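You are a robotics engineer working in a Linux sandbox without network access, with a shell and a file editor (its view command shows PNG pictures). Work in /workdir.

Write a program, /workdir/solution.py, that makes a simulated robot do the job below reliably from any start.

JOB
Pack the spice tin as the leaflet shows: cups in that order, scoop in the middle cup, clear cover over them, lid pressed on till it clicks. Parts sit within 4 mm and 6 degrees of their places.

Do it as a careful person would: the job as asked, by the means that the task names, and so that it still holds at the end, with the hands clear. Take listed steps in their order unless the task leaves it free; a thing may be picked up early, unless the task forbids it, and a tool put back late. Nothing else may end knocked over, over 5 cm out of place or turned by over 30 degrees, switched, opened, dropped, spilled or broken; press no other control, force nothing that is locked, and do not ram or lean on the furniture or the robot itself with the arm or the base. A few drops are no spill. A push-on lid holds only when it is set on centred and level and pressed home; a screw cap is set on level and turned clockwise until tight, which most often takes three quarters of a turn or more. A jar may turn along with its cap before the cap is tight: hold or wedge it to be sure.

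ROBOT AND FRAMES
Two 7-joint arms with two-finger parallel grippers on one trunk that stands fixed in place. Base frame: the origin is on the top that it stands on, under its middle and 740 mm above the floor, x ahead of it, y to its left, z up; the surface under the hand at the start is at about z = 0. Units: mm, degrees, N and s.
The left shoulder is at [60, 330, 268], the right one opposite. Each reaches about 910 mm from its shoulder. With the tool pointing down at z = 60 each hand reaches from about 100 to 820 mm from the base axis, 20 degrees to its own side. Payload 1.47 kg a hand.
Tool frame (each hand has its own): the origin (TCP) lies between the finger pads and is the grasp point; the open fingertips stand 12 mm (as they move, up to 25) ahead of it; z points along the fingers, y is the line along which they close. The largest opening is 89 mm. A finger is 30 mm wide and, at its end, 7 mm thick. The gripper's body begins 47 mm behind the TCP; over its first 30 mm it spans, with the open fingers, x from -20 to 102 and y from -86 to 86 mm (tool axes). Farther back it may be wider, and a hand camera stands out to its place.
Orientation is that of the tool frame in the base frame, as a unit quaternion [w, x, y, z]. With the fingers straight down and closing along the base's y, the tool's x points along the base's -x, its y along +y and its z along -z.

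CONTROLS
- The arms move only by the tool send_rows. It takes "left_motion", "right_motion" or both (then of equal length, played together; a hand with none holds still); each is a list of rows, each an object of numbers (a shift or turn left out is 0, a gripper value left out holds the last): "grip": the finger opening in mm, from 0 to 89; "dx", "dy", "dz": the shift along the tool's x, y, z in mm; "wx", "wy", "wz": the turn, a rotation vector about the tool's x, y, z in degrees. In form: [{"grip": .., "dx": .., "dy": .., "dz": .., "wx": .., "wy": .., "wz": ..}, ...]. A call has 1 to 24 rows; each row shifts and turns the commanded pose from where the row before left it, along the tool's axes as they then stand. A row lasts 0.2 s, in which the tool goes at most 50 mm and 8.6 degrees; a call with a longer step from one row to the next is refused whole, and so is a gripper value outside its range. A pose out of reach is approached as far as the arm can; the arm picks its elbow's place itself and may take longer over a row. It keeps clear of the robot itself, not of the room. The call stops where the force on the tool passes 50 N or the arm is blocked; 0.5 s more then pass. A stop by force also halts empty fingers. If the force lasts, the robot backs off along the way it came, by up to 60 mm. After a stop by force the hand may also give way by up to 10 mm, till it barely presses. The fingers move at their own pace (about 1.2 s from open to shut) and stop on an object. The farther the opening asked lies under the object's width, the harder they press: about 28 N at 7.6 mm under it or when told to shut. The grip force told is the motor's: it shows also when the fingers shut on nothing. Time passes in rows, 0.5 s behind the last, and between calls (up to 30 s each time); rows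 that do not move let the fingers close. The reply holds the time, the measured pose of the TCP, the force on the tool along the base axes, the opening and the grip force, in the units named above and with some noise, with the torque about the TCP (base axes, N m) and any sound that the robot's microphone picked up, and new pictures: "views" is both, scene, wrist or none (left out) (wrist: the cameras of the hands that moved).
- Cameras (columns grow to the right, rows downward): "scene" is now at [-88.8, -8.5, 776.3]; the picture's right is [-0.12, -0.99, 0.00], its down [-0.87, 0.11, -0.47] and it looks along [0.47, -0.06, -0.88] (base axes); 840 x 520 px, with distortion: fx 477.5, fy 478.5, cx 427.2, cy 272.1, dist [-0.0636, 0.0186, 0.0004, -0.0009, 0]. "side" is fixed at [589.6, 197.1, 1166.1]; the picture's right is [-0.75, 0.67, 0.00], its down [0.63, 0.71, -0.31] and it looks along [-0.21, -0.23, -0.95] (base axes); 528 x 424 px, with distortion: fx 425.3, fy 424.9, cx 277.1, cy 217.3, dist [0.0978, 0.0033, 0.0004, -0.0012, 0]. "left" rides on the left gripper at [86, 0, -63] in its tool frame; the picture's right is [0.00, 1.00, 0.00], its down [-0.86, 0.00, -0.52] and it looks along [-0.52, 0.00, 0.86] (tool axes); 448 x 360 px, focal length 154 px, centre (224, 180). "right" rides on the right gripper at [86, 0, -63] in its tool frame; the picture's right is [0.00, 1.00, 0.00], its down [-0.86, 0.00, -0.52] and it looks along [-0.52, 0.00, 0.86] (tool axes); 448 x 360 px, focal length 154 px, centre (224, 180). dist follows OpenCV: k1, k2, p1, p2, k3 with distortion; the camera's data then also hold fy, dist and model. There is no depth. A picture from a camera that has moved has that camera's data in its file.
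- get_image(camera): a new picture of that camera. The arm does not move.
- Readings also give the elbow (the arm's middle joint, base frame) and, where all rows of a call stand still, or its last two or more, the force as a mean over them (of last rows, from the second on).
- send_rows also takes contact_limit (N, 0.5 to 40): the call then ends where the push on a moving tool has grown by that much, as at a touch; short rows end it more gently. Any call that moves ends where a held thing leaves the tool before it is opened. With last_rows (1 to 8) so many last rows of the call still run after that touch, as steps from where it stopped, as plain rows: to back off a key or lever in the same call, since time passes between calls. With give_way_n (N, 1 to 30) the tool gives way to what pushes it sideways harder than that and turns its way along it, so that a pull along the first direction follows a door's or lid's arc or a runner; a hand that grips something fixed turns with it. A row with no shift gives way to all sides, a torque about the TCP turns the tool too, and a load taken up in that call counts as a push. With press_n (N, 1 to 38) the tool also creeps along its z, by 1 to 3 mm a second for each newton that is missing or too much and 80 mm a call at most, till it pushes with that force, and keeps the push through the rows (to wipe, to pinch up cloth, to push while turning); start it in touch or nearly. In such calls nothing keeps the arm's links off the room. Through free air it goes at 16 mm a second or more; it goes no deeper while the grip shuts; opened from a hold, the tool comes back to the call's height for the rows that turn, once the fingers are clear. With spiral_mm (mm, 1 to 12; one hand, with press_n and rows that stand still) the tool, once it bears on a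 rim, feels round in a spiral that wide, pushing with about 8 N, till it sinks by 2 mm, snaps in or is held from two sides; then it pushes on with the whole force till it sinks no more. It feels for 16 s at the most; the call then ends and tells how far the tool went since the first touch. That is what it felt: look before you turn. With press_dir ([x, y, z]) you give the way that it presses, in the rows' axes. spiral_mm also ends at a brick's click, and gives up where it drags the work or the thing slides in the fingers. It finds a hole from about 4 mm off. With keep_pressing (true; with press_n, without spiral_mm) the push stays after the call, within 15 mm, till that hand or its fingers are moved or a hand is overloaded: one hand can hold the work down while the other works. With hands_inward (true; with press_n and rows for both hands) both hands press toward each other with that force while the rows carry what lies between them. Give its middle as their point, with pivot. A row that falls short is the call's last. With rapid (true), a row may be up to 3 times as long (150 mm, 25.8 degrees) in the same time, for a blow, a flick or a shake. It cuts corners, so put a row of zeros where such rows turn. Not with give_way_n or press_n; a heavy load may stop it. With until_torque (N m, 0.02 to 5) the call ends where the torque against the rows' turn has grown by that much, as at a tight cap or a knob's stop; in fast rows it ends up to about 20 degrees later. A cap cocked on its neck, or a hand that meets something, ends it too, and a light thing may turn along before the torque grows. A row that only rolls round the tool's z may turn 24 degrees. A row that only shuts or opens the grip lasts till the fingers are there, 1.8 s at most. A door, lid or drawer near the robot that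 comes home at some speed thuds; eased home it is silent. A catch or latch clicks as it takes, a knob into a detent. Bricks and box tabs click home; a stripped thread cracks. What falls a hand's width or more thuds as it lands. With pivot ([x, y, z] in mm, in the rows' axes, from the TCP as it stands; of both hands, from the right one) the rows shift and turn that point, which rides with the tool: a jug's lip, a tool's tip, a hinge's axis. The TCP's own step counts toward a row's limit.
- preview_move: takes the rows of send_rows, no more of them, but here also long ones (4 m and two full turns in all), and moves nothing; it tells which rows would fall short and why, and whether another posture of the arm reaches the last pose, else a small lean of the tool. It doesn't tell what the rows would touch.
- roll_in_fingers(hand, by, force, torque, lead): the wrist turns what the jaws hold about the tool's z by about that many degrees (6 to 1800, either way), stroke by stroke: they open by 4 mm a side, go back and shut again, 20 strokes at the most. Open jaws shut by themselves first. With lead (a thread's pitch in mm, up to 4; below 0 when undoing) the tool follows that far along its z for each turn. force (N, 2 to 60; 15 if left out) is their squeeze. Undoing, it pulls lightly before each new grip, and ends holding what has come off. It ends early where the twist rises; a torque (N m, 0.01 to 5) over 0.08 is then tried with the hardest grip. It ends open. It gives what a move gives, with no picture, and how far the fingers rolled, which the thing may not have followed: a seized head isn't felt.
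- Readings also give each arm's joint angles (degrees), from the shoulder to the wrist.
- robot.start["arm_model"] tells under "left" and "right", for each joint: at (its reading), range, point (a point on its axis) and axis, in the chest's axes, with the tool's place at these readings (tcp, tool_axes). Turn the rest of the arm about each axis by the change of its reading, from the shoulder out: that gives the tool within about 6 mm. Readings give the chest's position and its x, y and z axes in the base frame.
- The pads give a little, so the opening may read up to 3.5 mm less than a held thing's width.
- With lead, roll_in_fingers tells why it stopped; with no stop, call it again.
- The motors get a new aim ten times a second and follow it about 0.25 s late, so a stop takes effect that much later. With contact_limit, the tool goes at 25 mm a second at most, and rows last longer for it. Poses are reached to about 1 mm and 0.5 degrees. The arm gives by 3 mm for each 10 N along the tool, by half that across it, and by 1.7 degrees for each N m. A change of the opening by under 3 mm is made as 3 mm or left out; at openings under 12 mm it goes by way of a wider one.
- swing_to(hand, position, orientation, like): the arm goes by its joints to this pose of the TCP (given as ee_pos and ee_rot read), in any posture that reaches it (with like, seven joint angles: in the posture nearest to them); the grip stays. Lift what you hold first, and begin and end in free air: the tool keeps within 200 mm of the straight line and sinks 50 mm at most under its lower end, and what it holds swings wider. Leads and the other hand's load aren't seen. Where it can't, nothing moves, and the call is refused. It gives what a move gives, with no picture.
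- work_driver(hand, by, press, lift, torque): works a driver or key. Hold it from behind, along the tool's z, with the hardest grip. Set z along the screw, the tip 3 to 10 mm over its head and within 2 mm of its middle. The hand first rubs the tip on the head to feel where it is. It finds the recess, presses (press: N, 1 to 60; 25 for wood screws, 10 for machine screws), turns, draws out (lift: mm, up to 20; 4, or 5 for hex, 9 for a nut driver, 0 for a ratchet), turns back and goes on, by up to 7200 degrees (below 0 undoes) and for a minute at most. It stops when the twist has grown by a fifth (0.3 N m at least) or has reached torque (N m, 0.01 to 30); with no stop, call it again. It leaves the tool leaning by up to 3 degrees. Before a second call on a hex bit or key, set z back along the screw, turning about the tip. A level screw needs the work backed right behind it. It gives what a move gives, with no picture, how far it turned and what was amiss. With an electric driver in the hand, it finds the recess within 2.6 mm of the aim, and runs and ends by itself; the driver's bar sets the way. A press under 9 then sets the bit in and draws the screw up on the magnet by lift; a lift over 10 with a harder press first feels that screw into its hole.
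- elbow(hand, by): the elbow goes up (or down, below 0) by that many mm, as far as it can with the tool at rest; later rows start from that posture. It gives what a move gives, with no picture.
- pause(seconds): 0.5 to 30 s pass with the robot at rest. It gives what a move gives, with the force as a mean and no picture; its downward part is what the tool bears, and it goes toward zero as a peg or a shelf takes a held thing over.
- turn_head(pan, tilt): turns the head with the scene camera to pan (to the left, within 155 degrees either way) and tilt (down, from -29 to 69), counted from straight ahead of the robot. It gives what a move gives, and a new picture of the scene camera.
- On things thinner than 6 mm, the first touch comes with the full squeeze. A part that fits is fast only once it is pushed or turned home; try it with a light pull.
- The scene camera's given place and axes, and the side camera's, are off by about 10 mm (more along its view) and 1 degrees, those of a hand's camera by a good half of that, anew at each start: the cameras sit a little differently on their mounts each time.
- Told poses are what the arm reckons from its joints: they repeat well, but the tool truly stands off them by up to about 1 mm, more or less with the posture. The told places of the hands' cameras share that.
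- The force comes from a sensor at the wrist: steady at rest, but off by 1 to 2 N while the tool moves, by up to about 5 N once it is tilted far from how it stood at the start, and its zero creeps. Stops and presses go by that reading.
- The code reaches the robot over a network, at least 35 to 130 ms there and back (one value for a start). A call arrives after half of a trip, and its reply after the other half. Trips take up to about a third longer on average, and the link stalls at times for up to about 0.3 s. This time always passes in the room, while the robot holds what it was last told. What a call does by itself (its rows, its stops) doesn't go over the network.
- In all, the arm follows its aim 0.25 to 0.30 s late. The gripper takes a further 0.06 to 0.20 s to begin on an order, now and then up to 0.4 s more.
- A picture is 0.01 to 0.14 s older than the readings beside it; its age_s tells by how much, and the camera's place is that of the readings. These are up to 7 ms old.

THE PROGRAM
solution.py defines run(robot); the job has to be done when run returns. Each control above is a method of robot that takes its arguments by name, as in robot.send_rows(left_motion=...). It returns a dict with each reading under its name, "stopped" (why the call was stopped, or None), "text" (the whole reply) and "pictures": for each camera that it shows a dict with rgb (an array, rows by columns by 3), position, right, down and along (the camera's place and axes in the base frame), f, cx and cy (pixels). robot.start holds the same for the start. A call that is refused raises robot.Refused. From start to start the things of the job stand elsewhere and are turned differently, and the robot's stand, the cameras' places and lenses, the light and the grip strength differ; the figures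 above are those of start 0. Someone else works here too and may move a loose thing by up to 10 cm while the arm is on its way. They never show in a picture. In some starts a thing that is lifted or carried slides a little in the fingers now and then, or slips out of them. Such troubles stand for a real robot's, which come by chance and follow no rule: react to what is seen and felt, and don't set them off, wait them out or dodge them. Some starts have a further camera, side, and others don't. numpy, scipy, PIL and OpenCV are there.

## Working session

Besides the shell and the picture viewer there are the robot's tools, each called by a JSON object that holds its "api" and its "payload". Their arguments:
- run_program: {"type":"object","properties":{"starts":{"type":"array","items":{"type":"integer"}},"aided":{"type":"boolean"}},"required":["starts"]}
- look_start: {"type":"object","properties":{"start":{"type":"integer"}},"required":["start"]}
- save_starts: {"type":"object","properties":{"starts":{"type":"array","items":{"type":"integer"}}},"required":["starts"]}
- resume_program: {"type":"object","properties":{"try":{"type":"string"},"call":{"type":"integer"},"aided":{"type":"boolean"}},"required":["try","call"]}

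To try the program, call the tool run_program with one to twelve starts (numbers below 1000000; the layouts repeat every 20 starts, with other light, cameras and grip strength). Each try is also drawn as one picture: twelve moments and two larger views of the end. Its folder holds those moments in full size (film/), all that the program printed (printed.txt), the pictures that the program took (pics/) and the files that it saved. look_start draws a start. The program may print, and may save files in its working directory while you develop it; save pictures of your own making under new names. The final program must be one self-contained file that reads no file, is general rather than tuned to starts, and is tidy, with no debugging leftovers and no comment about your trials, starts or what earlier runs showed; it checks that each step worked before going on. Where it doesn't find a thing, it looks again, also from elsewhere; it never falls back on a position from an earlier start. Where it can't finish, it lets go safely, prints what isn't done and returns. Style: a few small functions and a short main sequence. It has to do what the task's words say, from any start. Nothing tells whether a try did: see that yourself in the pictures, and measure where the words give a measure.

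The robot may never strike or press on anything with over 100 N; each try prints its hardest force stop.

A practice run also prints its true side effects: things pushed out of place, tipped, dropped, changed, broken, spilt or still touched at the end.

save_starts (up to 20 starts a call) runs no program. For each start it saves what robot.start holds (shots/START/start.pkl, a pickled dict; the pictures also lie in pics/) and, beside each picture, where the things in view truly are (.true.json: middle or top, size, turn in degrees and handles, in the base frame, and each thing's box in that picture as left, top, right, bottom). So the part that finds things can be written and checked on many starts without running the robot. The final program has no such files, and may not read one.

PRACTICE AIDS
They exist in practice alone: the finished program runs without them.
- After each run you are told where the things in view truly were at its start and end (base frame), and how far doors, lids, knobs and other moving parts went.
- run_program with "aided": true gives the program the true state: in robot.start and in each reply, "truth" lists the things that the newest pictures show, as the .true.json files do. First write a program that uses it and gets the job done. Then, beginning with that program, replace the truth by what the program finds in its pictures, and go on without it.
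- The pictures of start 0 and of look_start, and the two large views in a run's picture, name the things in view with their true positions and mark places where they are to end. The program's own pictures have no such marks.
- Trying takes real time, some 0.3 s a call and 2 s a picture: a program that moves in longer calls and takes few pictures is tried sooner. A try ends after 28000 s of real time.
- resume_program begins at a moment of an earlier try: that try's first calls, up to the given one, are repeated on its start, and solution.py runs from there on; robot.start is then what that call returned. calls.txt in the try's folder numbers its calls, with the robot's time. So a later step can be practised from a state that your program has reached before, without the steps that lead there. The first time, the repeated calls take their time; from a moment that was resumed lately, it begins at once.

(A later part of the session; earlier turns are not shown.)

```bash
cd /workdir; cat dev/p_arm.py dev/p_plan.py
```

```text
def tool_axes(pose):
    return Rotation.from_euler("ZYX", [pose[3], pose[4], 180], degrees=True).as_matrix()


def fingertip(width):
    """How far the fingertips stand ahead of the TCP at this opening."""
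    return np.sqrt(55.0 ** 2 - (width / 2 - 8.9) ** 2) - 30.0


def between(way, step, turn):
    """Evenly spaced poses along a way, without its first."""
    poses = []
    for start, end in zip(way, way[1:]):
        count = int(max(np.linalg.norm((end - start)[:3]) / step, np.linalg.norm((end - start)[3:]) / turn)) + 1
        poses += list(np.linspace(start, end, count + 1)[1:])
    return poses


# offset and turn: the held part's spot, counted from the hand's pose; origin: the pose in which it was taken
Load = namedtuple("Load", "name grip offset turn origin")


class Arm:
    """One arm, with the pose that it was last told to take and what it holds."""

    def __init__(self, robot, side):
        self.robot, self.side, self.sign = robot, side, 1 if side == "left" else -1
        self.base = np.array(robot.start["arm_model"][side]["point"][0][:2])
        self.rest = np.array([250, self.sign * 620, 380, self.sign * 90, 0], float)
        self.mount, self.load, self.bad_grasps = np.zeros(6), None, []
        self.parked = self.stopped = self.heard_click = False
        self.take(robot.start, afresh=True)

    def take(self, reply, afresh=False):
        self.reply, self.width = reply, reply[self.side + "_width"]
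        self.position = np.array(reply[self.side + "_ee_pos"])
        self.heard_click |= "snap" in str(reply.get("heard"))
        self.axes = Rotation.from_quat(np.roll(reply[self.side + "_ee_rot"], -1)).as_matrix()
        if afresh:
            wound = bearing(self.position[:2] - self.base) + self.sign * reply[self.side + "_joint angles"][6]
            yaw, lean, _ = Rotation.from_matrix(self.axes).as_euler("ZYX", degrees=True)
            self.pose = np.array([*self.position, wound + wrap(yaw - wound), lean])

    def send(self, rows, **options):
        self.take(self.robot.send_rows(**{self.side + "_motion": rows}, **options))
        return self.reply

    def settle(self):
        self.take(self.send([{}, {}]), afresh=True)

    def rows(self, poses):
        rows, position, axes = [], self.position, self.axes
        for pose in poses:
            turn = Rotation.from_matrix(axes.T @ tool_axes(pose)).as_rotvec(degrees=True)
            rows.append(dict(zip(("dx", "dy", "dz", "wx", "wy", "wz"), map(float, (*axes.T @ (pose[:3] - position), *turn)))))
            position, axes = pose[:3], tool_axes(pose)
        return rows

    def can_follow(self, way):
        rows = self.rows(between([self.pose, *way], 1000, 90))
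        try:
            return "short" not in self.robot.preview_move(**{self.side + "_motion": rows})["text"]
        except self.robot.Refused:
            return False

    def follow(self, *way, step=40, grip=None, **options):
        """Go through these poses; tells whether the hand got to the last one."""
        self.parked = False
        poses = between([self.pose, *way], step, 6.5)
        for first in range(0, len(poses), 23):
            batch = poses[first:first + 23]
            rows, leeway = self.rows(batch) + [{}], min(9, 3 + 0.012 * step * len(batch))
            if grip is not None:
                rows[0]["grip"] = float(grip)
            self.stopped, self.pose = self.send(rows, **options)["stopped"], batch[-1]
            twist = Rotation.from_matrix(self.axes.T @ tool_axes(self.pose)).magnitude()
            if self.stopped or np.linalg.norm(self.position - self.pose[:3]) > leeway or np.degrees(twist) > 2:
                self.settle()
                return False
        return True

    def go(self, *way, **options):
        if not self.follow(*way, **options):
            self.check_load()
            raise Trouble(f"the {self.side} hand did not get through")

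    def rise(self, z, step=15):
        if self.pose[2] < z - 1:
            self.go(at_height(self.pose, z), step=step)

    def lift_elbow(self):
        """An elbow that has sagged sideways keeps the hand from going down near the arm's foot."""
        if self.reply[self.side + "_elbow"][2] < 470:
            self.take(self.robot.elbow(hand=self.side, by=300))

    def swing_to_rest(self):
        """Go by the joints, into the plain posture with the elbow up."""
        out = float(bearing(self.rest[:2] - self.base))
        like = [-self.sign * out, 0, 0, 110, 0, 110, 90 - self.sign * out]
        orientation = np.roll(Rotation.from_matrix(tool_axes(self.rest)).as_quat(), 1)
        self.robot.swing_to(hand=self.side, position=self.rest[:3].tolist(), orientation=orientation.tolist(), like=like)
        self.settle()
        self.parked = True

    def grip(self, width):
        self.send([{"grip": float(np.clip(width, 0, 88))}])

    def look(self):
        return View(self.robot.get_image(camera=self.side)["pictures"][self.side], self.mount)

    def holds(self):
        return self.load is not None and self.width > self.load.grip.width - 4

    def check_load(self):
        if self.load and not self.holds():
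            raise Trouble(f"the {self.load.name} has left the fingers")

    def load_spot(self):
        return np.array([*(self.position + self.axes @ self.load.offset), self.pose[3] + self.load.turn])

    def wrist_room(self, pose):
        """How far the wrist keeps from the shoulder and from the column under it."""
        along = tool_axes(pose)[:, 2]
        wrist = pose[:3] - 247 * along - [*self.base, 268]
        from_shoulder = np.hypot(wrist @ along, np.linalg.norm(np.cross(wrist, along)) - 76)
        return min(from_shoulder, np.linalg.norm(wrist[:2]) - 40)


class World:
    """The robot and what is known of the things on the table."""

    def __init__(self, robot):
        self.robot, self.arms = robot, [Arm(robot, "left"), Arm(robot, "right")]
        self.spots, self.leaflet, self.packed = {}, None, set()

    def place(self, name):
        """The spot at which a part belongs."""
        tin = self.spots["tin"]
        if name == "scoop":
            return np.array([*(tin[:2] + GRIPS[name].along * heading(tin[3] + 90)), PARTS[name].seat, tin[3] - 90])
        offset = RING_RADIUS * heading(tin[3] + RING[name]) if name in RING else 0
        return np.array([*(tin[:2] + offset), PARTS[name].seat, 0])

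    def misfit(self, name):
        return np.linalg.norm((self.spots[name] - self.place(name))[:3])

    def in_place(self, name):
        """The scoop hardly shows against the turmeric, so its last look counts for less."""
        if name == "scoop":
            return self.misfit(name) < 8 and abs(wrap(self.spots[name][3] - self.place(name)[3])) < 15
        return any(arm.heard_click for arm in self.arms) if name == "lid" else self.misfit(name) < 3.6

    def in_tin(self, spot):
        return "tin" in self.spots and apart(spot, self.spots["tin"]) < PARTS["tin"].radius


def hand_balls(width, load=None):
    """Balls (x, y, z, radius in the tool's axes) that together fill the hand and the rim of its load."""
    tip = fingertip(width)
    finger = ((3.5, tip - 4, 4), (4, tip - 14, 5), (7, tip - 28, 8), (14, tip - 48, 13), (26, -64, 17))
    balls = [(x, side * (width / 2 + out), z, r) for side in (-1, 1) for x in (-11, 0, 11) for out, z, r in finger]
    balls += [(x, y, -62, 15) for x in (30, 60, 87) for y in (-10, 10)] + [(0, 0, z, 55) for z in (-105, -150, -200, -260)]
    if load:
        balls += [(x, y, z, 4) for x, y, z in ring(PARTS[load].radius - 4, tip + GRIPS[load].up - 4, 18)[:, :3]]
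    return np.array(balls, float)


def fixed_gaps(world, points):
    """How far points are from the leaflet, the wall behind it and the robot's feet."""
    behind, aside = ((points[:, :2] - world.leaflet[:2]) @ heading(world.leaflet[3] + turn) for turn in (0, 90))
    gaps = [np.maximum.reduce([np.abs(aside) - 210, 0.89 * (0.5 * points[:, 2] - behind), points[:, 2] - 265]), 205 - behind]
    gaps += [np.maximum(apart(points, arm.base) - 65, points[:, 2] - 150) for arm in world.arms]
    return np.min([*gaps, apart(points, np.zeros(2)) - 60], axis=0)


def loose_gaps(world, points, name):
    """How far points are from the loose things other than this one."""
    gaps = []
    for other, spot in world.spots.items():
        beside = apart(points, spot) - PARTS[other].radius
        if other != name:
            gaps.append(np.maximum(np.abs(beside + 1) - 1 if other == "tin" else beside, points[:, 2] - spot[2] - PARTS[other].height))
    return np.min(gaps, axis=0)


def clearance(world, poses, balls, name=None):
    """The least gap between the hand and the fixed things; with a name, also the loose ones but that."""
    points = np.vstack([pose[:3] + balls[:, :3] @ tool_axes(pose).T for pose in poses])
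    gaps = fixed_gaps(world, points)
    if name:
        gaps = np.minimum(gaps, loose_gaps(world, points, name))
    return (gaps - np.tile(balls[:, 3], len(poses))).min()


def exposure(world, name, start, ends):
    """The lengths of straight legs, where a stretch with the load over other things counts fivefold."""
    points = np.linspace(start[:2], ends, 30)
    over = [apart(points, spot) < PARTS[other].radius + PARTS[name].radius for other, spot in world.spots.items() if other != name]
    return apart(start, ends) * (1 + 4 * np.any(over, axis=0).mean(axis=0))


def routes(world, arm, start, end, width, load=None):
    """Ways from start to end, by one corner at most, that keep off the fixed things; the best first."""
    corners = np.vstack([(start + end)[:2] / 2, table_around(np.array([310, 0, 0, 0]), (180, 690), 30)[:, :2]])
    costs = sum(exposure(world, load, pose, corners) if load else apart(pose, corners) for pose in (start, end))
    costs[0] -= 20
    balls = hand_balls(width, load)
    least_gap = min(20, *(clearance(world, [pose], balls) - 2 for pose in (start, end)))
    least_room = min(160, *(arm.wrist_room(pose) - 3 for pose in (start, end)))
    for corner in corners[np.argsort(costs)[:300]]:
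        via = start + (end - start) * apart(start, corner) / (apart(start, corner) + apart(end, corner) + 1e-6)
        via[:2] = corner
        poses = between([start, via, end], 25, 15)
        if min(map(arm.wrist_room, poses)) >= least_room and clearance(world, poses, balls) >= least_gap:
            yield [via, end]


def travel(world, arm, end, grip=None):
    """Bring the hand to a pose above the things on the table."""
    load = arm.load and arm.load.name
    for way in islice(routes(world, arm, arm.pose, end, max(arm.width, grip or 0), load), 0, 40, 8):
        if arm.can_follow(way):
            arm.go(*way, step=30 if load else 40, grip=grip)
            return arm.lift_elbow()
    raise Trouble(f"the {arm.side} hand finds no way")


def park(world, arm):
    """Take an empty hand up and aside, where it hides nothing."""
    if not arm.parked:
        try:
            arm.rise(150, step=30)
            travel(world, arm, arm.rest)
        except Trouble:
            arm.follow(at_height(arm.pose, arm.rest[2]))
            arm.swing_to_rest()
        arm.parked = True


def make_room(world, arm):
    for other in world.arms:
        if other is not arm:
            park(world, other)


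def arms_for(world, spot):
    """The arms that can work at a spot: the nearer one first, but at the tin the one that is there."""
    arms = [arm for arm, other in (world.arms, world.arms[::-1]) if apart(spot, other.base) > 200]
    return sorted(arms, key=lambda arm: apart(spot, arm.base) + 1000 * (arm.parked and world.in_tin(spot)))


def grasp_pose(spot, grip, yaw, lean):
    """A leaning hand grips with the lower corners of its fingertips."""
    tips = spot[:3] + [*(grip.along * heading(spot[3])), grip.up]
    return np.array([*(tips - tool_axes([0, 0, 0, yaw, lean]) @ [lean / 3, -grip.aside, fingertip(grip.width)]), yaw, lean])


def stances(world, arm, name, spot, grip, lean=0, yaws=None):
    """Poses in which the hand has room for this grip at a spot, each with its cost."""
    if yaws is None:
        yaws = spot[3] + np.arange(0, 360, 180 if grip.along else 15)
    out, options = bearing(spot[:2] - arm.base), []
    for winding in wrap(np.asarray(yaws) - out):
        pose = grasp_pose(spot, grip, out + winding, lean)
        gap = clearance(world, [pose], hand_balls(grip.opening), name)
        failed = [bad for bad in arm.bad_grasps if apart(pose, bad) < 15 and bad[4] == lean]
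        if gap > 2 and abs(winding) < 170 and 132 + 15 * len(failed) < arm.wrist_room(pose) < 625 and len(failed) < 3:
            alike = sum(abs(wrap(2 * (pose[3] - bad[3]))) < 50 for bad in failed)
            options.append((2 * max(0, abs(winding) - 120) + 10 * max(0, 20 - gap) + 100 * alike, pose))
    return options


def free_spot(world, arm, name):
    """A bare patch of table near the tin that both arms can work at."""
    spots = table_around(np.array([310, 0, 0, 0]), (170, 700), 10)
    gaps = np.minimum(fixed_gaps(world, spots) - 20, loose_gaps(world, spots, name)) - PARTS[name].radius
    from_tin = apart(spots, world.spots["tin"])
    usable = (gaps > 12) & (from_tin > 110) & (from_tin < 340) & (apart(spots, arm.base) < 560)
    usable &= np.all([apart(spots, one.base) > 225 for one in world.arms], axis=0)
    if not usable.any():
        raise Trouble(f"there is no room to set the {name} down")
    costs = apart(spots, world.spots[name]) + 6 * np.maximum(0, 45 - gaps)
    return np.array([*spots[usable][costs[usable].argmin(), :3], world.place(name)[3]])


# over: the pose that the part is carried to; packs: whether that is over the tin or over a free spot
Move = namedtuple("Move", "name arm grip grasp over packs")


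def moves(world, arm, name, grip, lean, packs):
    """Ways to take a part with this grip and carry it on, the best first."""
    spot, carry = world.spots[name], PARTS[name].carry
    goal = at_height(world.place(name), carry) if packs else free_spot(world, arm, name)
    if packs and name in RING:
        inward = bearing((world.spots["tin"] - goal)[:2])
        ends = [(cost + extra, pose) for yaw, extra in ((inward, 0), (inward + 180, 100))
                for cost, pose in stances(world, arm, name, goal, grip, lean, [yaw])]
    else:
        ends = stances(world, arm, name, goal, grip, lean)
    options = []
    for (cost, grasp), (more, end) in product(stances(world, arm, name, spot, grip, lean), ends):
        if not grip.along or abs(wrap(end[3] - grasp[3] - goal[3] + spot[3])) < 1:
            cost += more + 0.3 * abs(end[3] - grasp[3]) + 0.1 * abs(grasp[3] - arm.pose[3])
            options.append((cost, Move(name, arm, grip, grasp, at_height(end, end[2] - goal[2] + carry), packs)))
    return [move for _, move in sorted(options, key=lambda option: option[0])]


def hover(grasp, extra=0):
    return at_height(grasp, max(grasp[2] + 25, 75) + extra)


def in_reach(world, move):
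    name, arm, grip, grasp, over, packs = move
    down = at_height(over, over[2] - PARTS[name].carry + PARTS[name].seat * packs - 5)
    lifted = at_height(grasp, max(over[2], grasp[2] + 15))
    there = next(routes(world, arm, arm.pose, hover(grasp, 35), grip.opening), None)
    onward = next(routes(world, arm, lifted, over, grip.width, name), None)
    return there and onward and arm.can_follow([*there, grasp, lifted, *onward, down])


def plan(world, name):
    """Choose how to pack a part; failing that, how to fetch it to where it can be taken better."""
    usual, spare = GRIPS[name], SPARE_GRIPS.get(name, GRIPS[name])
    for grip, lean, packs in ((usual, 0, True), *product((usual, spare), (0, 18, 26, 34), [False])):
        for arm in arms_for(world, world.spots[name]):
            for move in moves(world, arm, name, grip, lean, packs)[:18:3]:
                make_room(world, arm)
                if in_reach(world, move):
                    return move
    raise Trouble(f"no hand reaches the {name}")
```

```bash
cd /workdir; cat dev/p_find.py dev/p_task.py
```

```text
def visit(world, spot, height=125):
    """Bring a hand over a spot, as near as it can go."""
    lookout = Grip(88, 88, 0, 0, 0, height)
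    for arm in arms_for(world, spot):
        outward = spot[:2] - arm.base
        above = np.array([*(arm.base + outward * max(1, 205 / np.linalg.norm(outward))), 0, arm.pose[3]])
        options = stances(world, arm, None, above, lookout)
        for _, pose in sorted(options, key=lambda option: option[0] + 0.3 * abs(option[1][3] - arm.pose[3]))[:12:3]:
            make_room(world, arm)
            with suppress(Trouble):
                arm.rise(110)
                travel(world, arm, pose, grip=88)
                return arm
    raise Trouble("no hand gets there to look")


def vantage_views(world):
    """Pictures of the table from one place after another."""
    for arm in world.arms:
        park(world, arm)
    yield View(world.robot.get_image(camera="scene")["pictures"]["scene"])
    for arm in world.arms:
        yield arm.look()
    for x, y in ((300, 560), (330, 300), (280, 60), (280, -60), (330, -300), (300, -560)):
        with suppress(Trouble):
            yield visit(world, np.array([x, y, 0, 0]), 280).look()


def search(world, names, missed=()):
    """Look for things all over the table, though not where they were missed or where others stand."""
    spots = table_around(np.array([350, 0, 0, 0]), (320, 850), 4)
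    taken = [(spot, PARTS[other].radius) for other, spot in world.spots.items() if other not in names]
    for spot, radius in taken + [(spot, 40) for spot in missed]:
        spots = spots[apart(spots, spot) > radius]
    best = dict.fromkeys(names, -1)
    for view in vantage_views(world):
        for name in names:
            spot, score = glimpse(view, name, spots)
            if score > best[name]:
                best[name], world.spots[name] = score, spot
        if min(best.values()) > 0.5:
            break


def fit_mount(views, tin):
    """The camera's mount and the tin's spot that agree with all these views, and the worst misfit."""
    rim, look = np.array([0, 0, PARTS["tin"].height]), LOOKS["tin"]
    seen = [locate(view, "tin", glimpse(view, "tin", table_around(tin, 100))[0], 15, 32) for view in views]
    views, seen = [view for view, spot in zip(views, seen) if spot is not None], [spot for spot in seen if spot is not None]
    if len(views) < 3:
        return np.zeros(6), tin, np.inf
    guess = np.array([0, 0, 0, 0, 0, 0, *tin[:2]])
    for _ in range(3):
        local = [(spot[:3] + rim - view.position) @ view.axes for view, spot in zip(views, seen)]

        def misfit(x):
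            offsets = [view.set_mount(x[:6]).position + view.axes @ one - rim - [*x[6:], 0] for view, one in zip(views, local)]
            return np.concatenate([*offsets, x[:6] / [16, 16, 24, 1.2, 1.2, 1.2]])

        guess = least_squares(misfit, guess).x
        worst, tin = np.abs(misfit(guess)[:-6]).max(), np.array([*guess[6:], 0, tin[3]])
        seen = [refine(view, look, tin, rise=True)[0] for view in views]
    return guess[:6], tin, worst


def calibrate(world, arm):
    """Look at the tin from several sides to learn how this hand's camera really sits."""
    make_room(world, arm)
    for _ in range(3):
        views = []
        for ahead, aside, z, winding in ((30, 0, 250, -60), (25, 45, 140, -75), (0, -10, 175, -20), (25, -45, 140, 30), (45, 0, 115, 75)):
            tin = world.spots["tin"]
            yaw = bearing(tin[:2] - arm.base) + arm.sign * winding
            pose = np.array([*(tin[:2] - ahead * heading(yaw) - aside * heading(yaw + 90)), z, yaw, 0])
            if clearance(world, [pose], hand_balls(88)) > 25:
                with suppress(Trouble):
                    travel(world, arm, pose, grip=88)
                    views.append(arm.look())
                    if len(views) == 1:
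                        world.spots["tin"] = glimpse(views[0], "tin", table_around(tin, 120))[0]
        mount, world.spots["tin"], worst = fit_mount(views, world.spots["tin"])
        if worst < 2.5:
            arm.mount = mount
            return views
        search(world, ["tin"])
    raise Trouble(f"the {arm.side} camera does not find the tin")


def survey(world):
    """Find the leaflet, the tin and the parts, and calibrate the hands' cameras."""
    for arm in world.arms:
        arm.follow(at_height(arm.pose, arm.rest[2]), grip=88)
    for arm in world.arms:
        arm.swing_to_rest()
    world.leaflet = find_leaflet([next(vantage_views(world))], np.array([520, 0, 0, 0]), (120, 400, 0, 15), (6, 8, 1, 3))
    search(world, ["tin"])
    views = [view for arm in world.arms for view in calibrate(world, arm)]
    world.leaflet = find_leaflet(views, world.leaflet, (30, 40, 0, 4), (2, 3, 1, 0.8))
    search(world, ORDER)


def see_tin(world, view):
    """Bring the tin's spot up to date; if it has been moved, the cups in it tell how it has turned."""
    old = world.spots["tin"]
    for reach in (6, 110):
        new = locate(view, "tin", old, reach)
        if new is not None:
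            break
    else:
        raise Trouble("the tin does not show")
    world.spots["tin"], cups = new, world.packed & set(RING)
    if apart(new, old) > 8 and cups:
        turned = new + grid((0, 0, 0, 28), (1, 1, 1, 0.5))
        places = {name: placed(np.array([[*(RING_RADIUS * heading(RING[name])), CUP.seat]]), turned)[:, 0] for name in cups}
        scores = sum(edge_score(view, LOOKS[name], np.c_[places[name], turned[:, 3]]) for name in cups)
        world.spots["tin"] = turned[scores.argmax()]
        world.spots.update({name: world.place(name) for name in world.packed})


def see(world, view, name, reach):
    """Bring a part's spot up to date; tells whether it shows in the view."""
    spot = world.spots[name]
    if spot[2]:
        spot = locate(view, name, spot, 10)
    else:
        spot = locate(view, name, glimpse(view, name, table_around(spot, reach))[0], 10, turn=180)
    if spot is not None and not spot[2] and world.in_tin(spot):
        spot = locate(view, name, at_height(spot, CUP.seat), 10)
    if spot is not None:
        world.spots[name] = spot
    return spot is not None


def see_fallen(world, view, name):
    """Look for a part that may lie in the tin or on top of other things."""
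    spot = locate(view, name, at_height(world.spots[name], 22), 110, 24, turn=180)
    if spot is not None and spot[2] < 15:
        spot = locate(view, name, at_height(spot, CUP.seat if world.in_tin(spot) else 0), 15)
    if spot is not None:
        world.spots[name] = spot
    return spot is not None


def sight(world, arm, name):
    """Take a new picture and bring a part and its neighbours up to date; tells whether it shows."""
    view = arm.look()
    near_tin = apart(world.spots[name], world.spots["tin"]) < 190
    if world.in_tin(world.spots[name]) and name != "lid":
        see_tin(world, view)
    for other in ORDER:
        if other != name and other not in world.packed and apart(world.spots[other], arm.position) < 200:
            see(world, view, other, 45)
    if world.in_tin(world.spots[name]) and name in CUPS:
        for other in world.packed - {name}:
            if see(world, view, other, 0) and not world.in_place(other):
                world.packed.remove(other)
    return see(world, view, name, 110) or (near_tin and see_fallen(world, view, name))


def find(world, name):
    """Look at a part from close by, searching the table if it is not there; gives the arm that sees it."""
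    missed = []
    for _ in range(3):
        with suppress(Trouble):
            arm = visit(world, world.spots[name])
            if sight(world, arm, name):
                return arm
        missed.append(world.spots[name])
        search(world, [name], missed)
    world.spots[name] = missed[0]
    raise Trouble(f"the {name} is nowhere to be seen")


def aim(world, move):
    """Bring the open fingers right over the part; gives the pose in which to grip it."""
    name, arm, grip, grasp = move[:4]
    travel(world, arm, hover(grasp, 35), grip=grip.opening)
    for _ in range(4):
        if not sight(world, arm, name):
            raise Trouble(f"the {name} is no longer there")
        spot = world.spots[name]
        turn = wrap(2 * (spot[3] - grasp[3])) / 2 if grip.along else 0
        grasp = grasp_pose(spot, grip, grasp[3] + turn, grasp[4])
        if apart(grasp, move.grasp) > 25 or abs(turn) > 20 or clearance(world, [grasp], hand_balls(grip.opening), name) < 0:
            raise Trouble(f"the {name} has been moved")
        if np.linalg.norm(hover(grasp)[:3] - arm.position) < 2.5 and abs(turn) < 5:
            return grasp
        arm.go(hover(grasp), step=20)
    raise Trouble(f"the {name} does not keep still")


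def pick(world, move):
    name, arm, grip = move[:3]
    arm.bad_grasps.append(move.grasp)
    grasp, spot = aim(world, move), world.spots[name]
    if not arm.follow(grasp, step=5, contact_limit=5):
        if arm.position[2] > grasp[2] + 4 or not arm.stopped:
            raise Trouble(f"the fingers meet something beside the {name}")
        arm.go(at_height(arm.pose, arm.position[2] + 2))
    arm.grip(grip.width - 12)
    if arm.width < grip.width - 4 or (grip is GRIPS[name] and arm.width > grip.width + 4):
        raise Trouble(f"the fingers have missed the {name}")
    arm.bad_grasps.pop()
    offset = arm.axes.T @ (spot[:3] - arm.position)
    arm.load = Load(name, grip, np.array([offset[0], -grip.aside, offset[2]]), spot[3] - grasp[3], grasp)
    arm.rise(max(move.over[2], grasp[2] + 15))


def pose_over_place(world, arm):
    """Look at the tin and at the held part; gives the pose that brings the part over its place."""
    name, view = arm.load.name, arm.look()
    if name == "lid" and see(world, view, "cover", 0):
        world.spots["tin"][:2] = world.spots["cover"][:2]
    elif name != "lid":
        see_tin(world, view)
    else:
        raise Trouble("the cover does not show through the lid")
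    held = None if name == "cover" else locate(view, name, arm.load_spot(), 8)
    error = world.place(name) - (arm.load_spot() if held is None else held)
    return np.array([*(arm.position[:2] + error[:2]), arm.pose[2], arm.pose[3] + wrap(error[3]) * (name == "scoop"), 0])


def align(world, arm):
    """Correct the hand till two looks agree; gives their mean."""
    pose = pose_over_place(world, arm)
    for _ in range(4):
        arm.go(pose, step=20)
        before, pose = pose, pose_over_place(world, arm)
        if np.linalg.norm(pose - before) < 3.5:
            return (pose + before) / 2
    raise Trouble(f"the {arm.load.name} does not come over its place")


def lower(arm, pose, z):
    """Go down gently from this pose till the load touches or its foot is at z; gives the height of the foot."""
    arrived = arm.follow(pose, at_height(pose, arm.position[2] + z - arm.load_spot()[2]), step=2.5, contact_limit=3)
    arm.check_load()
    if not (arrived or arm.stopped):
        raise Trouble(f"the {arm.side} hand cannot go down there")
    return arm.load_spot()[2]


def let_go(world, arm, spot):
    world.spots[arm.load.name], wider, arm.load = spot, arm.load.grip.release, None
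    arm.grip(arm.width + wider)
    arm.settle()
    arm.follow(at_height(arm.pose, max(arm.pose[2] + 25, 110)), step=10)


def seat(arm):
    """Circle under a light push, so that a cover or lid on the rim slips in; then push a lid till it clicks."""
    way = np.vstack([[0, 0], 2.5 * heading(np.arange(23) * 32.7).T, [0, 0]])
    arm.send([{"dx": dx, "dy": dy} for dx, dy in np.diff(way, axis=0).tolist()], press_n=3)
    for force in (24, 34):
        if arm.load.name == "lid" and arm.load_spot()[2] < PARTS["lid"].seat + 4.5 and not arm.heard_click:
            arm.send([{}] * 12, press_n=force, give_way_n=2)
    arm.send([{}] * 8, press_n=1, give_way_n=1)
    arm.settle()
    arm.check_load()


def put_in(world, arm):
    """Set the held part down at its place."""
    name = arm.load.name
    fall = PARTS[name].fall if world.packed else 0
    foot = lower(arm, align(world, arm), PARTS[name].seat + (fall or -5))
    if name in ("cover", "lid") and foot < PARTS["tin"].height + 3:
        seat(arm)
    if arm.load_spot()[2] > PARTS[name].seat + fall + (2.5 if name == "cover" else 4.5):
        raise Trouble(f"the {name} does not go in")
    let_go(world, arm, world.place(name))


def nudge(world, arm, name):
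    """Slide a cup to its place with the fingers spread inside its rim."""
    start, end = (np.array([*spot[:2], 39 + fingertip(26), arm.pose[3], 0]) for spot in (world.spots[name], world.place(name)))
    arm.go(at_height(start, 90), grip=18)
    arm.go(start, step=2.5, contact_limit=3)
    arm.grip(27.5)
    arm.follow(end, step=1, contact_limit=5)
    arm.grip(20)
    arm.rise(110, step=10)


def set_down(world, arm, pose):
    """Carry the held part over this pose and set it down there."""
    arm.rise(arm.pose[2] + PARTS[arm.load.name].carry - arm.load_spot()[2])
    travel(world, arm, at_height(pose, arm.pose[2]))
    lower(arm, arm.pose, -5)
    let_go(world, arm, at_height(arm.load_spot(), 0))


def recover(world, arm):
    """After trouble: put back what the hand still holds, and get the fingers clear."""
    arm.settle()
    if arm.holds():
        with suppress(Trouble, world.robot.Refused):
            set_down(world, arm, arm.load.origin)
            see_tin(world, visit(world, world.spots["tin"]).look())
    if arm.holds():
        with suppress(Trouble):
            lower(arm, arm.pose, -5)
    if arm.load:
        world.spots[arm.load.name], arm.load = at_height(arm.load_spot(), 0), None
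    arm.grip(arm.width + 10)
    arm.follow(at_height(arm.pose, max(arm.pose[2], 120)), step=10)


def handle(world, name):
    """Take one step toward getting a part packed, and look at the outcome."""
    arm = find(world, name)
    if not (world.in_place(name) or name in CUPS and world.misfit(name) < 12):
        move = plan(world, name)
        pick(world, move)
        if not move.packs:
            return set_down(world, move.arm, move.over)
        travel(world, move.arm, move.over)
        put_in(world, move.arm)
        arm = find(world, name)
    if name in CUPS and 2.3 < world.misfit(name) < 12:
        nudge(world, arm, name)
        find(world, name)
    if world.in_place(name):
        world.packed.add(name)


def pack(world, names):
    """Pack these parts in their order, taking one up again if it is seen out of place."""
    tries = dict.fromkeys(names, 0)
    while name := next((name for name in names if name not in world.packed), None):
        tries[name] += 1
        if tries[name] > 9:
            raise Trouble(f"the {name} does not get to its place")
        try:
            handle(world, name)
        except (Trouble, world.robot.Refused) as trouble:
            print(f"Trying again, as {trouble}.")
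            for arm in world.arms:
                if not arm.parked:
                    recover(world, arm)


def run(robot):
    world = World(robot)
    try:
        survey(world)
        for names in (CUPS, ["scoop"], ["cover"], ["lid"]):
            pack(world, names)
    except (Trouble, robot.Refused) as trouble:
        print(f"Giving up, as {trouble}. Not packed: {', '.join(name for name in ORDER if name not in world.packed)}.")
    for arm in world.arms:
        with suppress(Trouble, robot.Refused):
            park(world, arm)
```

```bash
cd /workdir; cat dev/p_debug.py; cat dev/vis.py; cat dev/logs.py; cat dev/ed.py
```

```text
import pickle as _pickle, time as _time, traceback as _tb, sys as _sys, builtins as _b
_NAMES = {"lentil": "red lentil cup", "fennel": "fennel seed cup", "cumin": "cumin seed cup", "urad": "urad dal cup", "mustard": "mustard seed cup",
          "chilli": "chilli powder cup", "turmeric": "turmeric cup", "scoop": "brass spice scoop", "cover": "clear inner cover", "lid": "spice tin lid", "tin": "round spice tin"}
_run = run
np.set_printoptions(suppress=True, precision=1, linewidth=200)
_clock, _lines, _G = [0.0, 0], [], {}


def note(*a):
    _lines.append(" ".join(map(str, ("%6.1f #%d" % tuple(_clock), *(round(float(x), 2) if isinstance(x, (float, np.floating)) else x for x in a)))))


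def print(*a):
    note("PRINT", *a)
    if a != _G.get("said"):
        _b.print("#%d" % _clock[1], *(str(x).replace("Trying again, as the", "") for x in a))
    _G["said"] = a


def _true(name):
    t = _G["spy"].T.get(_NAMES[name])
    if t is None:
        return np.full(4, np.nan)
    return np.array([*(t["centre"][:2] - (9 * heading(t["yaw"]) if name == "scoop" else 0 * heading(0))), t["foot_top_z"][0], t["yaw"] if name == "scoop" else 0.])


def _err(name, spot):
    e = spot - _true(name)
    e[3] = wrap(e[3]) if name == "scoop" else 0
    return e


def _tilt(name):
    return (_G["spy"].T.get(_NAMES[name]) or {}).get("tilt")


class _Spy:
    def __init__(self, robot):
        self._r, self.start, self.Refused, self.T, self.log, self.last = robot, robot.start, robot.Refused, {}, [], robot.start
        self._see(robot.start, "start")

    def _see(self, rep, what):
        if "t" in rep:
            _clock[0] = rep["t"]; self.last = rep
        truth = rep.get("truth") or []
        for t in truth:
            old = self.T.get(t["name"])
            if old and old["foot_top_z"][0] < 3 and t["foot_top_z"][0] < 3 and np.hypot(*(np.subtract(old["centre"], t["centre"])[:2])) > 3:
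                note("TRUTH moved", t["name"], old["centre"], t["centre"], old["yaw"], t["yaw"])
            self.T[t["name"]] = t
        if rep.get("heard"):
            note("HEARD", rep["heard"])
        if rep.get("stopped") and "as much as was asked" not in rep["stopped"]:
            note("STOPPED", rep["stopped"][:150], rep.get("left_ee_pos"), rep.get("right_ee_pos"))
        f, tag, name = _sys._getframe(), [], ""
        while f:
            if f.f_code.co_name in ("align", "aim", "find", "search", "calibrate", "survey") or f.f_code.co_name.startswith("look_"):
                tag.append(f.f_code.co_name); name = name or f.f_locals.get("name", "")
            f = f.f_back
        for cam, pic in (rep.get("pictures") or {}).items():
            w = _G.get("world")
            mount = next((a.mount for a in w.arms if a.side == cam), np.zeros(6)) if w else np.zeros(6)
            self.log.append(dict(tag=((tag or ["start"])[0] + " " + name).strip(), cam=cam, pic=pic, call=_clock[1], truth={t["name"]: t for t in truth}, used=mount.copy(),
                                 spots={k: v.copy() for k, v in w.spots.items()} if w else {},
                                 state={k: v for k, v in self.last.items() if k not in ("pictures", "truth", "text", "arm_model")}))

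    def __getattr__(self, name):
        def call(**k):
            _clock[1] += 1
            rep = getattr(self._r, name)(**k)
            if name == "preview_move" and "short" in rep["text"]:
                note("preview:", rep["text"][:150])
            self._see(rep, name)
            if name == "send_rows" and "out of reach" in rep["text"]:
                note("SHORT", [l for l in rep["text"].split("\n") if "out of reach" in l][0][50:200])
            if name == "send_rows" and "press_n" in k:
                side = "left" if "left_motion" in k else "right"
                note("press", {a: b for a, b in k.items() if "motion" not in a}, rep[side + "_ee_pos"], rep[side + "_ft_force"], rep[side + "_width"], rep["stopped"], [l for l in rep["text"].split("\n") if "spiral" in l or "touch" in l])
            return rep
        return call


def _wrap(holder, fn, report):
    old = holder[fn] if isinstance(holder, dict) else getattr(holder, fn)

    def new(*a, **k):
        r = old(*a, **k)
        try:
            report(r, *a, **k)
        except Exception:
            note("DEBUG FAILED", fn, _tb.format_exc()[-300:])
        return r
    holder.__setitem__(fn, new) if isinstance(holder, dict) else setattr(holder, fn, new)


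_g = globals()
_wrap(World, "__init__", lambda r, w, robot: _G.update(world=w))
_wrap(Arm, "follow", lambda r, arm, *way, **k: note("  follow", arm.side, way[-1], "" if r else "FAILED", "miss", arm.position - way[-1][:3], arm.width))
_wrap(Arm, "grip", lambda r, arm, w: note("  grip", w, arm.width))
_wrap(_g, "fit_mount", lambda r, views, tin: note("MOUNT", len(views), r[0], "tin err", _err("tin", r[1]), "worst", r[2]))
_wrap(_g, "search", lambda r, w, names, missed=(): note("SEARCH", {n: round(float(np.linalg.norm(_err(n, w.spots[n])[:2]))) if _NAMES[n] in _G["spy"].T else None for n in names}))
_wrap(_g, "sight", lambda r, w, arm, name: note("sight", name, r, w.spots[name], "err", _err(name, w.spots[name]), "tilt", _tilt(name),
                                                *(("off place", w.spots[name] - w.place(name)) if w.in_tin(w.spots[name]) else ())))
_wrap(_g, "plan", lambda m, w, name: note("PLAN", name, m.arm.side, m.grip.width, m.grasp, m.over, "packs" if m.packs else "ASIDE"))
_wrap(_g, "lower", lambda r, arm, pose, z: note("lower", arm.load.name, z, r, arm.reply[arm.side + "_ft_force"], arm.reply[arm.side + "_torque"]))
_wrap(_g, "locate", lambda r, view, name, spot, reach, rise=0, turn=0: _sys._getframe(2).f_code.co_name in ("pose_over_place", "see_tin") and note("  held" if name != "tin" else "  tin", name, None if r is None else (_err(name, r), r - spot), _tilt(name)))
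_wrap(_g, "nudge", lambda r, w, arm, name: note("NUDGE", name))
_wrap(_g, "see_fallen", lambda r, w, view, name: note("FALLEN", name, r, w.spots[name], _true(name), _tilt(name)))


_wrap(Arm, "lift_elbow", lambda r, arm: arm.reply[arm.side + "_elbow"][2] < 470 and note("  elbow stays low", arm.reply[arm.side + "_elbow"]))


def _report():
    tin, out, bad = _true("tin"), [], False
    w = _G["world"]
    w.spots["tin"] = np.array([*tin[:3], w.spots["tin"][3]])
    for name in ORDER:
        e = _true(name) - w.place(name)
        out.append("%s %.1f" % (name[:3], np.linalg.norm(e[:2])) + (" z%+.0f" % e[2] if abs(e[2]) > 1.5 else "") + (" %+.0fdeg" % wrap(e[3]) if name == "scoop" else ""))
        bad |= not (np.linalg.norm(e[:2]) < 4 and abs(e[2]) < 2 and (name != "scoop" or abs(wrap(e[3])) < 6))
    print("BAD" if bad else "GOOD", ", ".join(out), "turn %.0f" % w.spots["tin"][3])


def run(robot):
    spy = _G["spy"] = _Spy(robot)
    try:
        _run(spy)
        spy.get_image(camera="scene")
        _report()
    except Exception:
        print(_tb.format_exc())
    for e in spy.log:
        e["pic"] = {k: v for k, v in e["pic"].items() if k != "rgb"} | {"png": cv2.imencode(".png", e["pic"]["rgb"])[1].tobytes()}
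    _pickle.dump(spy.log, open("log.pkl", "wb"))
    open("notes.txt", "w").write("\n".join(_lines) + "\n")
    _b.print("END t %.0f cpu %.1f" % (_clock[0], _time.process_time()))
import sys,glob,os; sys.path.insert(0,'/workdir/dev')
import data as _d
from data import load,mont,NAMES
exec(open('/workdir/dev/p_head.py').read()+open('/workdir/dev/p_see.py').read())
np.set_printoptions(suppress=True,precision=2,linewidth=170)
def runs(*pats):
    for pat in pats:
      for d in sorted(glob.glob('/workdir/runs/'+pat)):
        b=os.path.basename(d)
        if not os.path.exists(d+'/log.pkl'): continue
        if b<'013': yield from _d.runs(b); continue
        L=load(d+'/log.pkl'); T={}
        for e in L:
            T.update(e['truth']); e['T']={k:T[v] for k,v in NAMES.items() if v in T}; e['T']['leaflet']=T.get('leaflet'); e['mount']=e['used']; e['run']=b
        yield b,L
def tspot(t,name): 
    return np.array([*(t['centre'][:2]-(9*heading(t['yaw']) if name=='scoop' else 0*heading(0))),t['foot_top_z'][0],t['yaw'] if name=='scoop' else 0.])
def view(e): return View(e['pic'],e['mount'][:6])
def tyaw(e): return Rotation.from_quat(np.roll(e['state'][e['cam']+'_ee_rot'],-1)).as_euler('ZYX',degrees=True)[0]
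def px(v,P):
    q=(P-v.position)@v.axes; return q[:,:2]/q[:,2:]*v.picture['f']+[v.picture['cx'],v.picture['cy']]
def crop(e,v,P,k,size=240,marks=()):
    c=px(v,np.array([P[:3]]))[0]; s=size/(2*k)
    M=np.array([[-s,0,size/2+s*c[0]],[0,-s,size/2+s*c[1]]]); im=cv2.warpAffine(np.ascontiguousarray(e['pic']['rgb'][:,:,::-1]),M,(size,size),flags=cv2.INTER_CUBIC)
    for Q,col in marks:
        for u in px(v,Q): cv2.circle(im,tuple(int(round(x)) for x in M@[*u,1]),1,col,-1)
    return im
import pickle,glob,cv2,numpy as np,sys
def load(run):
    f=glob.glob(f'/workdir/runs/{run}*/log.pkl')[0] if not run.endswith('.pkl') else run
    L=pickle.load(open(f,'rb'))
    for e in L: e['pic']['rgb']=cv2.imdecode(np.frombuffer(e['pic'].pop('png'),np.uint8),1)
    return L
def mont(ims,cols,out,sc=1,labels=None):
    ims=[cv2.resize(np.ascontiguousarray(i),None,fx=sc,fy=sc,interpolation=cv2.INTER_CUBIC if sc>=1 else cv2.INTER_AREA) for i in ims]
    if labels:
        for i,l in zip(ims,labels): cv2.putText(i,l,(3,14),0,0.45,(0,255,255),1)
    H=max(i.shape[0] for i in ims);W=max(i.shape[1] for i in ims)
    ims=[cv2.copyMakeBorder(i,0,H-i.shape[0],0,W-i.shape[1],0) for i in ims]
    while len(ims)%cols: ims.append(ims[0]*0)
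    cv2.imwrite(out,np.vstack([np.hstack(ims[i:i+cols]) for i in range(0,len(ims),cols)]))
if __name__=='__main__':
    # logs.py run scale cols call,call,...|tagprefix
    L=load(sys.argv[1])
    if len(sys.argv)==2: print([(e['call'],e['tag'],e['cam'][0]) for e in L]); sys.exit()
    sel=sys.argv[4].split(',')
    E=[e for e in L if str(e['call']) in sel or any(not s.isdigit() and e['tag'].startswith(s) for s in sel)]
    mont([e['pic']['rgb'][::-1,::-1,::-1] if e['cam']!='scene' else e['pic']['rgb'][:,:,::-1] for e in E],int(sys.argv[3]),'/workdir/view/a.png',float(sys.argv[2]),['%d %s'%(e['call'],e['tag']) for e in E])
def sub(f,a,b):
    s=open(f).read(); assert s.count(a)==1,(f,a,s.count(a)); open(f,'w').write(s.replace(a,b))
def block(f,a,b,new):
    s=open(f).read(); i=s.index(a); j=s.index(b,i+1) if b else len(s); open(f,'w').write(s[:i]+new+s[j:])
```

```bash
cd /workdir/runs/029_start62; cat printed.txt; sed 's/array//g; s/  */ /g' notes.txt | awk '/PLAN lid/{f=1} f' | cut -c1-190 | head -90
```

```text
#156  urad has left the fingers.
#368  lid does not go in.
#630 GOOD len 1.3, fen 0.3, cum 1.1, ura 1.2, mus 1.2, chi 0.5, tur 0.0, sco 0.5 +3deg, cov 1.0, lid 0.0 turn 0
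END t 768 cpu 25.3
 398.1 #348 PLAN lid right 27.5 [ 375.5 -273.5 56.8 -45. 0. ] [340.5 202.3 128.8 -45. 0. ] packs
 400.7 #350 follow right [ 375.5 -273.5 116.8 -45. 0. ] miss [ 1.2 -0.2 0. ] 43.5
 400.7 #351 sight lid True [ 374.7 -273.8 0. 0. ] err [-1.3 0.2 0. 0. ] tilt 0
 402.1 #352 follow right [ 374.7 -273.8 81.8 -45. 0. ] miss [-0.7 0.5 0.8] 43.5
 402.1 #353 sight lid True [ 375.6 -275.4 0. 0. ] err [-0.4 -1.4 0. 0. ] tilt 0
 403.1 #354 follow right [ 375.6 -275.4 81.8 -45. 0. ] miss [ 0.1 -0.1 -0.6] 43.5
 403.1 #355 sight lid True [ 375.7 -275.4 0. 0. ] err [-0.3 -1.4 0. 0. ] tilt 0
 405.2 #356 follow right [ 375.7 -275.4 56.8 -45. 0. ] miss [0. 0. 0.4] 43.5
 406.6 #357 grip 15.5 27.6
 408.4 #358 follow right [ 375.7 -275.4 128.8 -45. 0. ] miss [ 0. 0.2 -0.5] 27.6
 412.4 #360 follow right [340.5 202.3 128.8 -45. 0. ] miss [-1. 0.9 -0.4] 27.6
 412.4 #361 held lid (([ 0.7, -0. , 0.2, 0. ]), ([0.2, 0.6, 0. , 0. ])) 0
 413.5 #362 follow right [338. 204.9 128.8 -45. 0. ] miss [-0.2 -0.2 0.1] 27.6
 413.5 #363 held lid (([ 0.3, -0.6, 0.7, 0. ]), ([0.5, 0.6, 0. , 0. ])) 0
 417.8 #365 follow right [337.9 204.8 91.7 -45. 0. ] FAILED miss [-0.1 -0.1 11.9] 27.6
 417.8 #365 lower lid 34.5 46.4 [0.3, -0.4, -1.7] [0.06, 0.04, 0.0]
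 423.2 #366 press {'press_n': 3} [339.5, 203.4, 101.5] [0.8, -5.1, 0.3] 27.6 None []
 425.6 #367 press {'press_n': 1, 'give_way_n': 1} [338.9, 202.2, 101.3] [1.0, 0.0, -0.8] 27.6 None []
 426.5 #368 PRINT Trying again, as the lid does not go in.
 428.7 #370 follow right [339. 202. 129.2 -45. -0.2] miss [-0.2 0.6 -0.3] 27.6
 432.8 #372 follow right [ 375.7 -275.4 129.2 -45. 0. ] miss [-1. -0.1 0.2] 27.6
 441.5 #375 follow right [ 375.7 -275.4 52.2 -45. 0. ] FAILED miss [ 0.5 -0.2 5.6] 27.6
 441.5 #375 lower lid -5 0.6 [0.2, -0.4, -1.4] [0.09, 0.02, 0.01]
 442.5 #376 grip 41.6 42.0
 445.5 #378 follow right [ 375.3 -275.7 110. -45. 0.6] miss [ 0.1 0.7 -0.6] 42.0
 449.1 #380 follow right [338.3 205.4 137.3 -45. 0. ] miss [-0.9 0.1 -0.6] 88.0
 449.1 #381 tin tin (([-0.6, 1. , 0. , 0. ]), ([ 1.1, -3.4, 0. , 0. ])) 0
 450.0 #382 grip 98.0 88.0
 451.0 #383 follow right [338.3 205.4 137.3 -45. 0. ] miss [ 0.6 -0.2 -0.6] 88.0
 454.6 #385 follow right [ 376.1 -275.1 137.3 -45. 0. ] miss [ 1.3 -0.5 2.4] 88.0
 454.6 #386 sight lid True [ 374.9 -273.8 0. -0. ] err [-1.1 1.2 0. 0. ] tilt 0
 454.6 #387 PLAN lid right 27.5 [ 374.9 -273.8 56.8 -45. 0. ] [339.4 202. 128.8 -45. 0. ] packs
 456.6 #389 follow right [ 374.9 -273.8 116.8 -45. 0. ] miss [-0.3 0.1 0.3] 44.1
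 456.6 #390 sight lid True [ 374.5 -273.9 0. -0. ] err [-1.5 1.1 0. 0. ] tilt 0
 457.9 #391 follow right [ 374.5 -273.9 81.8 -45. 0. ] miss [ 0.4 0.3 -0.9] 44.1
 457.9 #392 sight lid True [ 375.2 -275.6 0. -0. ] err [-0.8 -0.6 0. 0. ] tilt 0
 460.0 #393 follow right [ 375.2 -275.6 56.8 -45. 0. ] miss [-0.2 -0.5 -0.2] 44.1
 461.4 #394 grip 15.5 27.6
 463.2 #395 follow right [ 375.2 -275.6 128.8 -45. 0. ] miss [0.1 0.5 1. ] 27.6
 467.2 #397 follow right [339.4 202. 128.8 -45. 0. ] miss [ 0.6 -0.1 -0.9] 27.6
 467.2 #398 held lid (([ 1. , -0. , 1.3, 0. ]), ([0.4, 0.7, 0. , 0. ])) 0
 468.3 #399 follow right [337.9 204.7 128.8 -45. 0. ] miss [0.4 0.2 0. ] 27.6
 468.3 #400 held lid (([ 0.3, -0.9, 1.2, 0. ]), ([ 0.4, -0.2, 0. , 0. ])) 0
 472.7 #402 follow right [338. 204.8 91.1 -45. 0. ] FAILED miss [-0.6 -0.1 12.3] 27.6
 472.7 #402 lower lid 34.5 46.8 [0.5, -0.3, -1.6] [0.04, 0.07, -0.01]
 478.1 #403 press {'press_n': 3} [339.0, 203.6, 101.3] [2.1, -3.2, -0.7] 27.6 None []
 480.3 #404 press {'press_n': 1, 'give_way_n': 1} [339.0, 203.6, 101.3] [1.0, -1.0, -0.3] 27.6 None []
 481.2 #405 PRINT Trying again, as the lid does not go in.
 483.4 #407 follow right [339.1 203.5 128.6 -45. 0.1] miss [-0.4 -0.5 -1. ] 27.6
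 487.9 #409 follow right [ 375.2 -275.6 128.6 -45. 0. ] miss [-0.8 0.2 1.5] 27.6
 496.6 #412 follow right [ 375.2 -275.6 51.6 -45. 0. ] FAILED miss [ 0.5 -0.7 6.4] 27.6
 496.6 #412 lower lid -5 1.4 [1.1, -0.6, -1.7] [0.08, 0.16, 0.0]
 497.8 #413 grip 41.6 41.6
 500.8 #415 follow right [ 375.7 -276.3 110. -45.1 0.1] miss [-0.4 -0.1 -0.4] 41.6
 504.4 #417 follow right [338.1 205.1 137.3 -45.1 0. ] miss [-1. 1.4 1. ] 87.6
 504.4 #418 tin tin (([-0.4, 0.5, 0. , 0. ]), ([ 1.5, -2.6, 0. , 0. ])) 0
 505.3 #419 grip 97.6 87.6
 506.3 #420 follow right [338.1 205.1 137.3 -45.1 0. ] miss [0.4 0.1 0.1] 87.6
 509.9 #422 follow right [ 375.2 -276.1 137.3 -45.1 0. ] miss [-0. -0.7 -0.3] 87.6
 509.9 #423 sight lid True [ 374.7 -275.1 0. -0.1] err [-1.3 0.9 0. 0. ] tilt 0
 509.9 #424 PLAN lid right 27.5 [ 374.7 -275.1 56.8 -45.1 0. ] [339.6 202.5 128.8 -45. 0. ] packs
 511.4 #426 follow right [ 374.7 -275.1 116.8 -45.1 0. ] miss [ 0.8 1.1 -0.3] 44.5
 511.4 #427 sight lid True [ 374.4 -274.3 0. -0.1] err [-1.6 1.7 0. 0. ] tilt 0
 512.7 #428 follow right [ 374.4 -274.3 81.8 -45.1 0. ] miss [-0.6 -0.3 0.2] 44.5
 512.7 #429 sight lid True [ 375. -276.4 0. -0.1] err [-1. -0.4 0. 0. ] tilt 0
 514.8 #430 follow right [ 375. -276.4 56.8 -45.1 0. ] miss [ 0.3 -0. -0.6] 44.5
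 516.2 #431 grip 15.5 27.6
 518.0 #432 follow right [ 375. -276.4 128.8 -45.1 0. ] miss [-0.3 -0. 0.3] 27.6
 522.4 #434 follow right [339.6 202.5 128.8 -45. 0. ] miss [-1.5 -0.6 0.6] 27.6
 522.4 #435 held lid None 3
 523.5 #436 follow right [338.2 205.4 128.8 -45. 0. ] miss [-0.2 0.5 -0.2] 27.6
 523.5 #437 held lid (([-4.7, -0.8, 7.3, 0. ]), ([-5.6, -0.6, 0. , 0. ])) 4
 524.5 #438 follow right [343.7 206.5 128.8 -45. 0. ] miss [ 0.2 -0.2 0.2] 27.6
 524.5 #439 held lid (([-5.2, -1. , 6.7, 0. ]), ([-5.9, -0.6, 0. , 0. ])) 3
 529.0 #441 follow right [343.8 206.3 90.8 -45. 0. ] FAILED miss [-0.5 -0.3 12.9] 27.6
 529.0 #441 lower lid 34.5 47.4 [0.6, -1.1, -1.2] [0.16, 0.1, 0.0]
 534.4 #442 press {'press_n': 3} [345.1, 205.1, 102.5] [2.4, -2.1, 0.8] 27.6 None []
 536.5 #443 press {'press_n': 1, 'give_way_n': 1} [344.7, 205.2, 103.3] [0.3, -0.6, -1.5] 27.6 None []
 537.5 #444 PRINT Trying again, as the lid does not go in.
 539.7 #446 follow right [344.7 205.2 128.3 -45. -0.1] miss [ 0. -0.1 -0. ] 27.6
 544.2 #448 follow right [ 375. -276.4 128.3 -45.1 0. ] miss [-1.8 0.7 -0.6] 27.6
 552.5 #451 follow right [ 375. -276.4 51.3 -45.1 0. ] FAILED miss [ 0.6 0.3 11. ] 27.6
 552.5 #451 lower lid -5 6.0 [1.1, -1.1, -1.8] [0.16, 0.16, -0.01]
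 553.5 #452 grip 41.6 42.0
 556.3 #454 follow right [ 374.4 -276.4 110. -45.4 -0.1] miss [0.6 0.1 0. ] 42.0
 559.9 #456 follow right [337.9 205.8 137.3 -45.4 0. ] miss [-1.2 -0.3 -0.9] 87.6
 559.9 #457 tin tin (([-0.6, 0.7, 0. , 0. ]), ([ 1.5, -3.1, 0. , 0. ])) 0
 560.8 #458 grip 97.6 87.6
 561.8 #459 follow right [337.9 205.8 137.3 -45.4 0. ] miss [-0.4 -0.5 0.7] 87.6
 565.5 #461 follow right [ 375.6 -276. 137.3 -45.4 0. ] miss [1.5 0.7 0.5] 87.6
```

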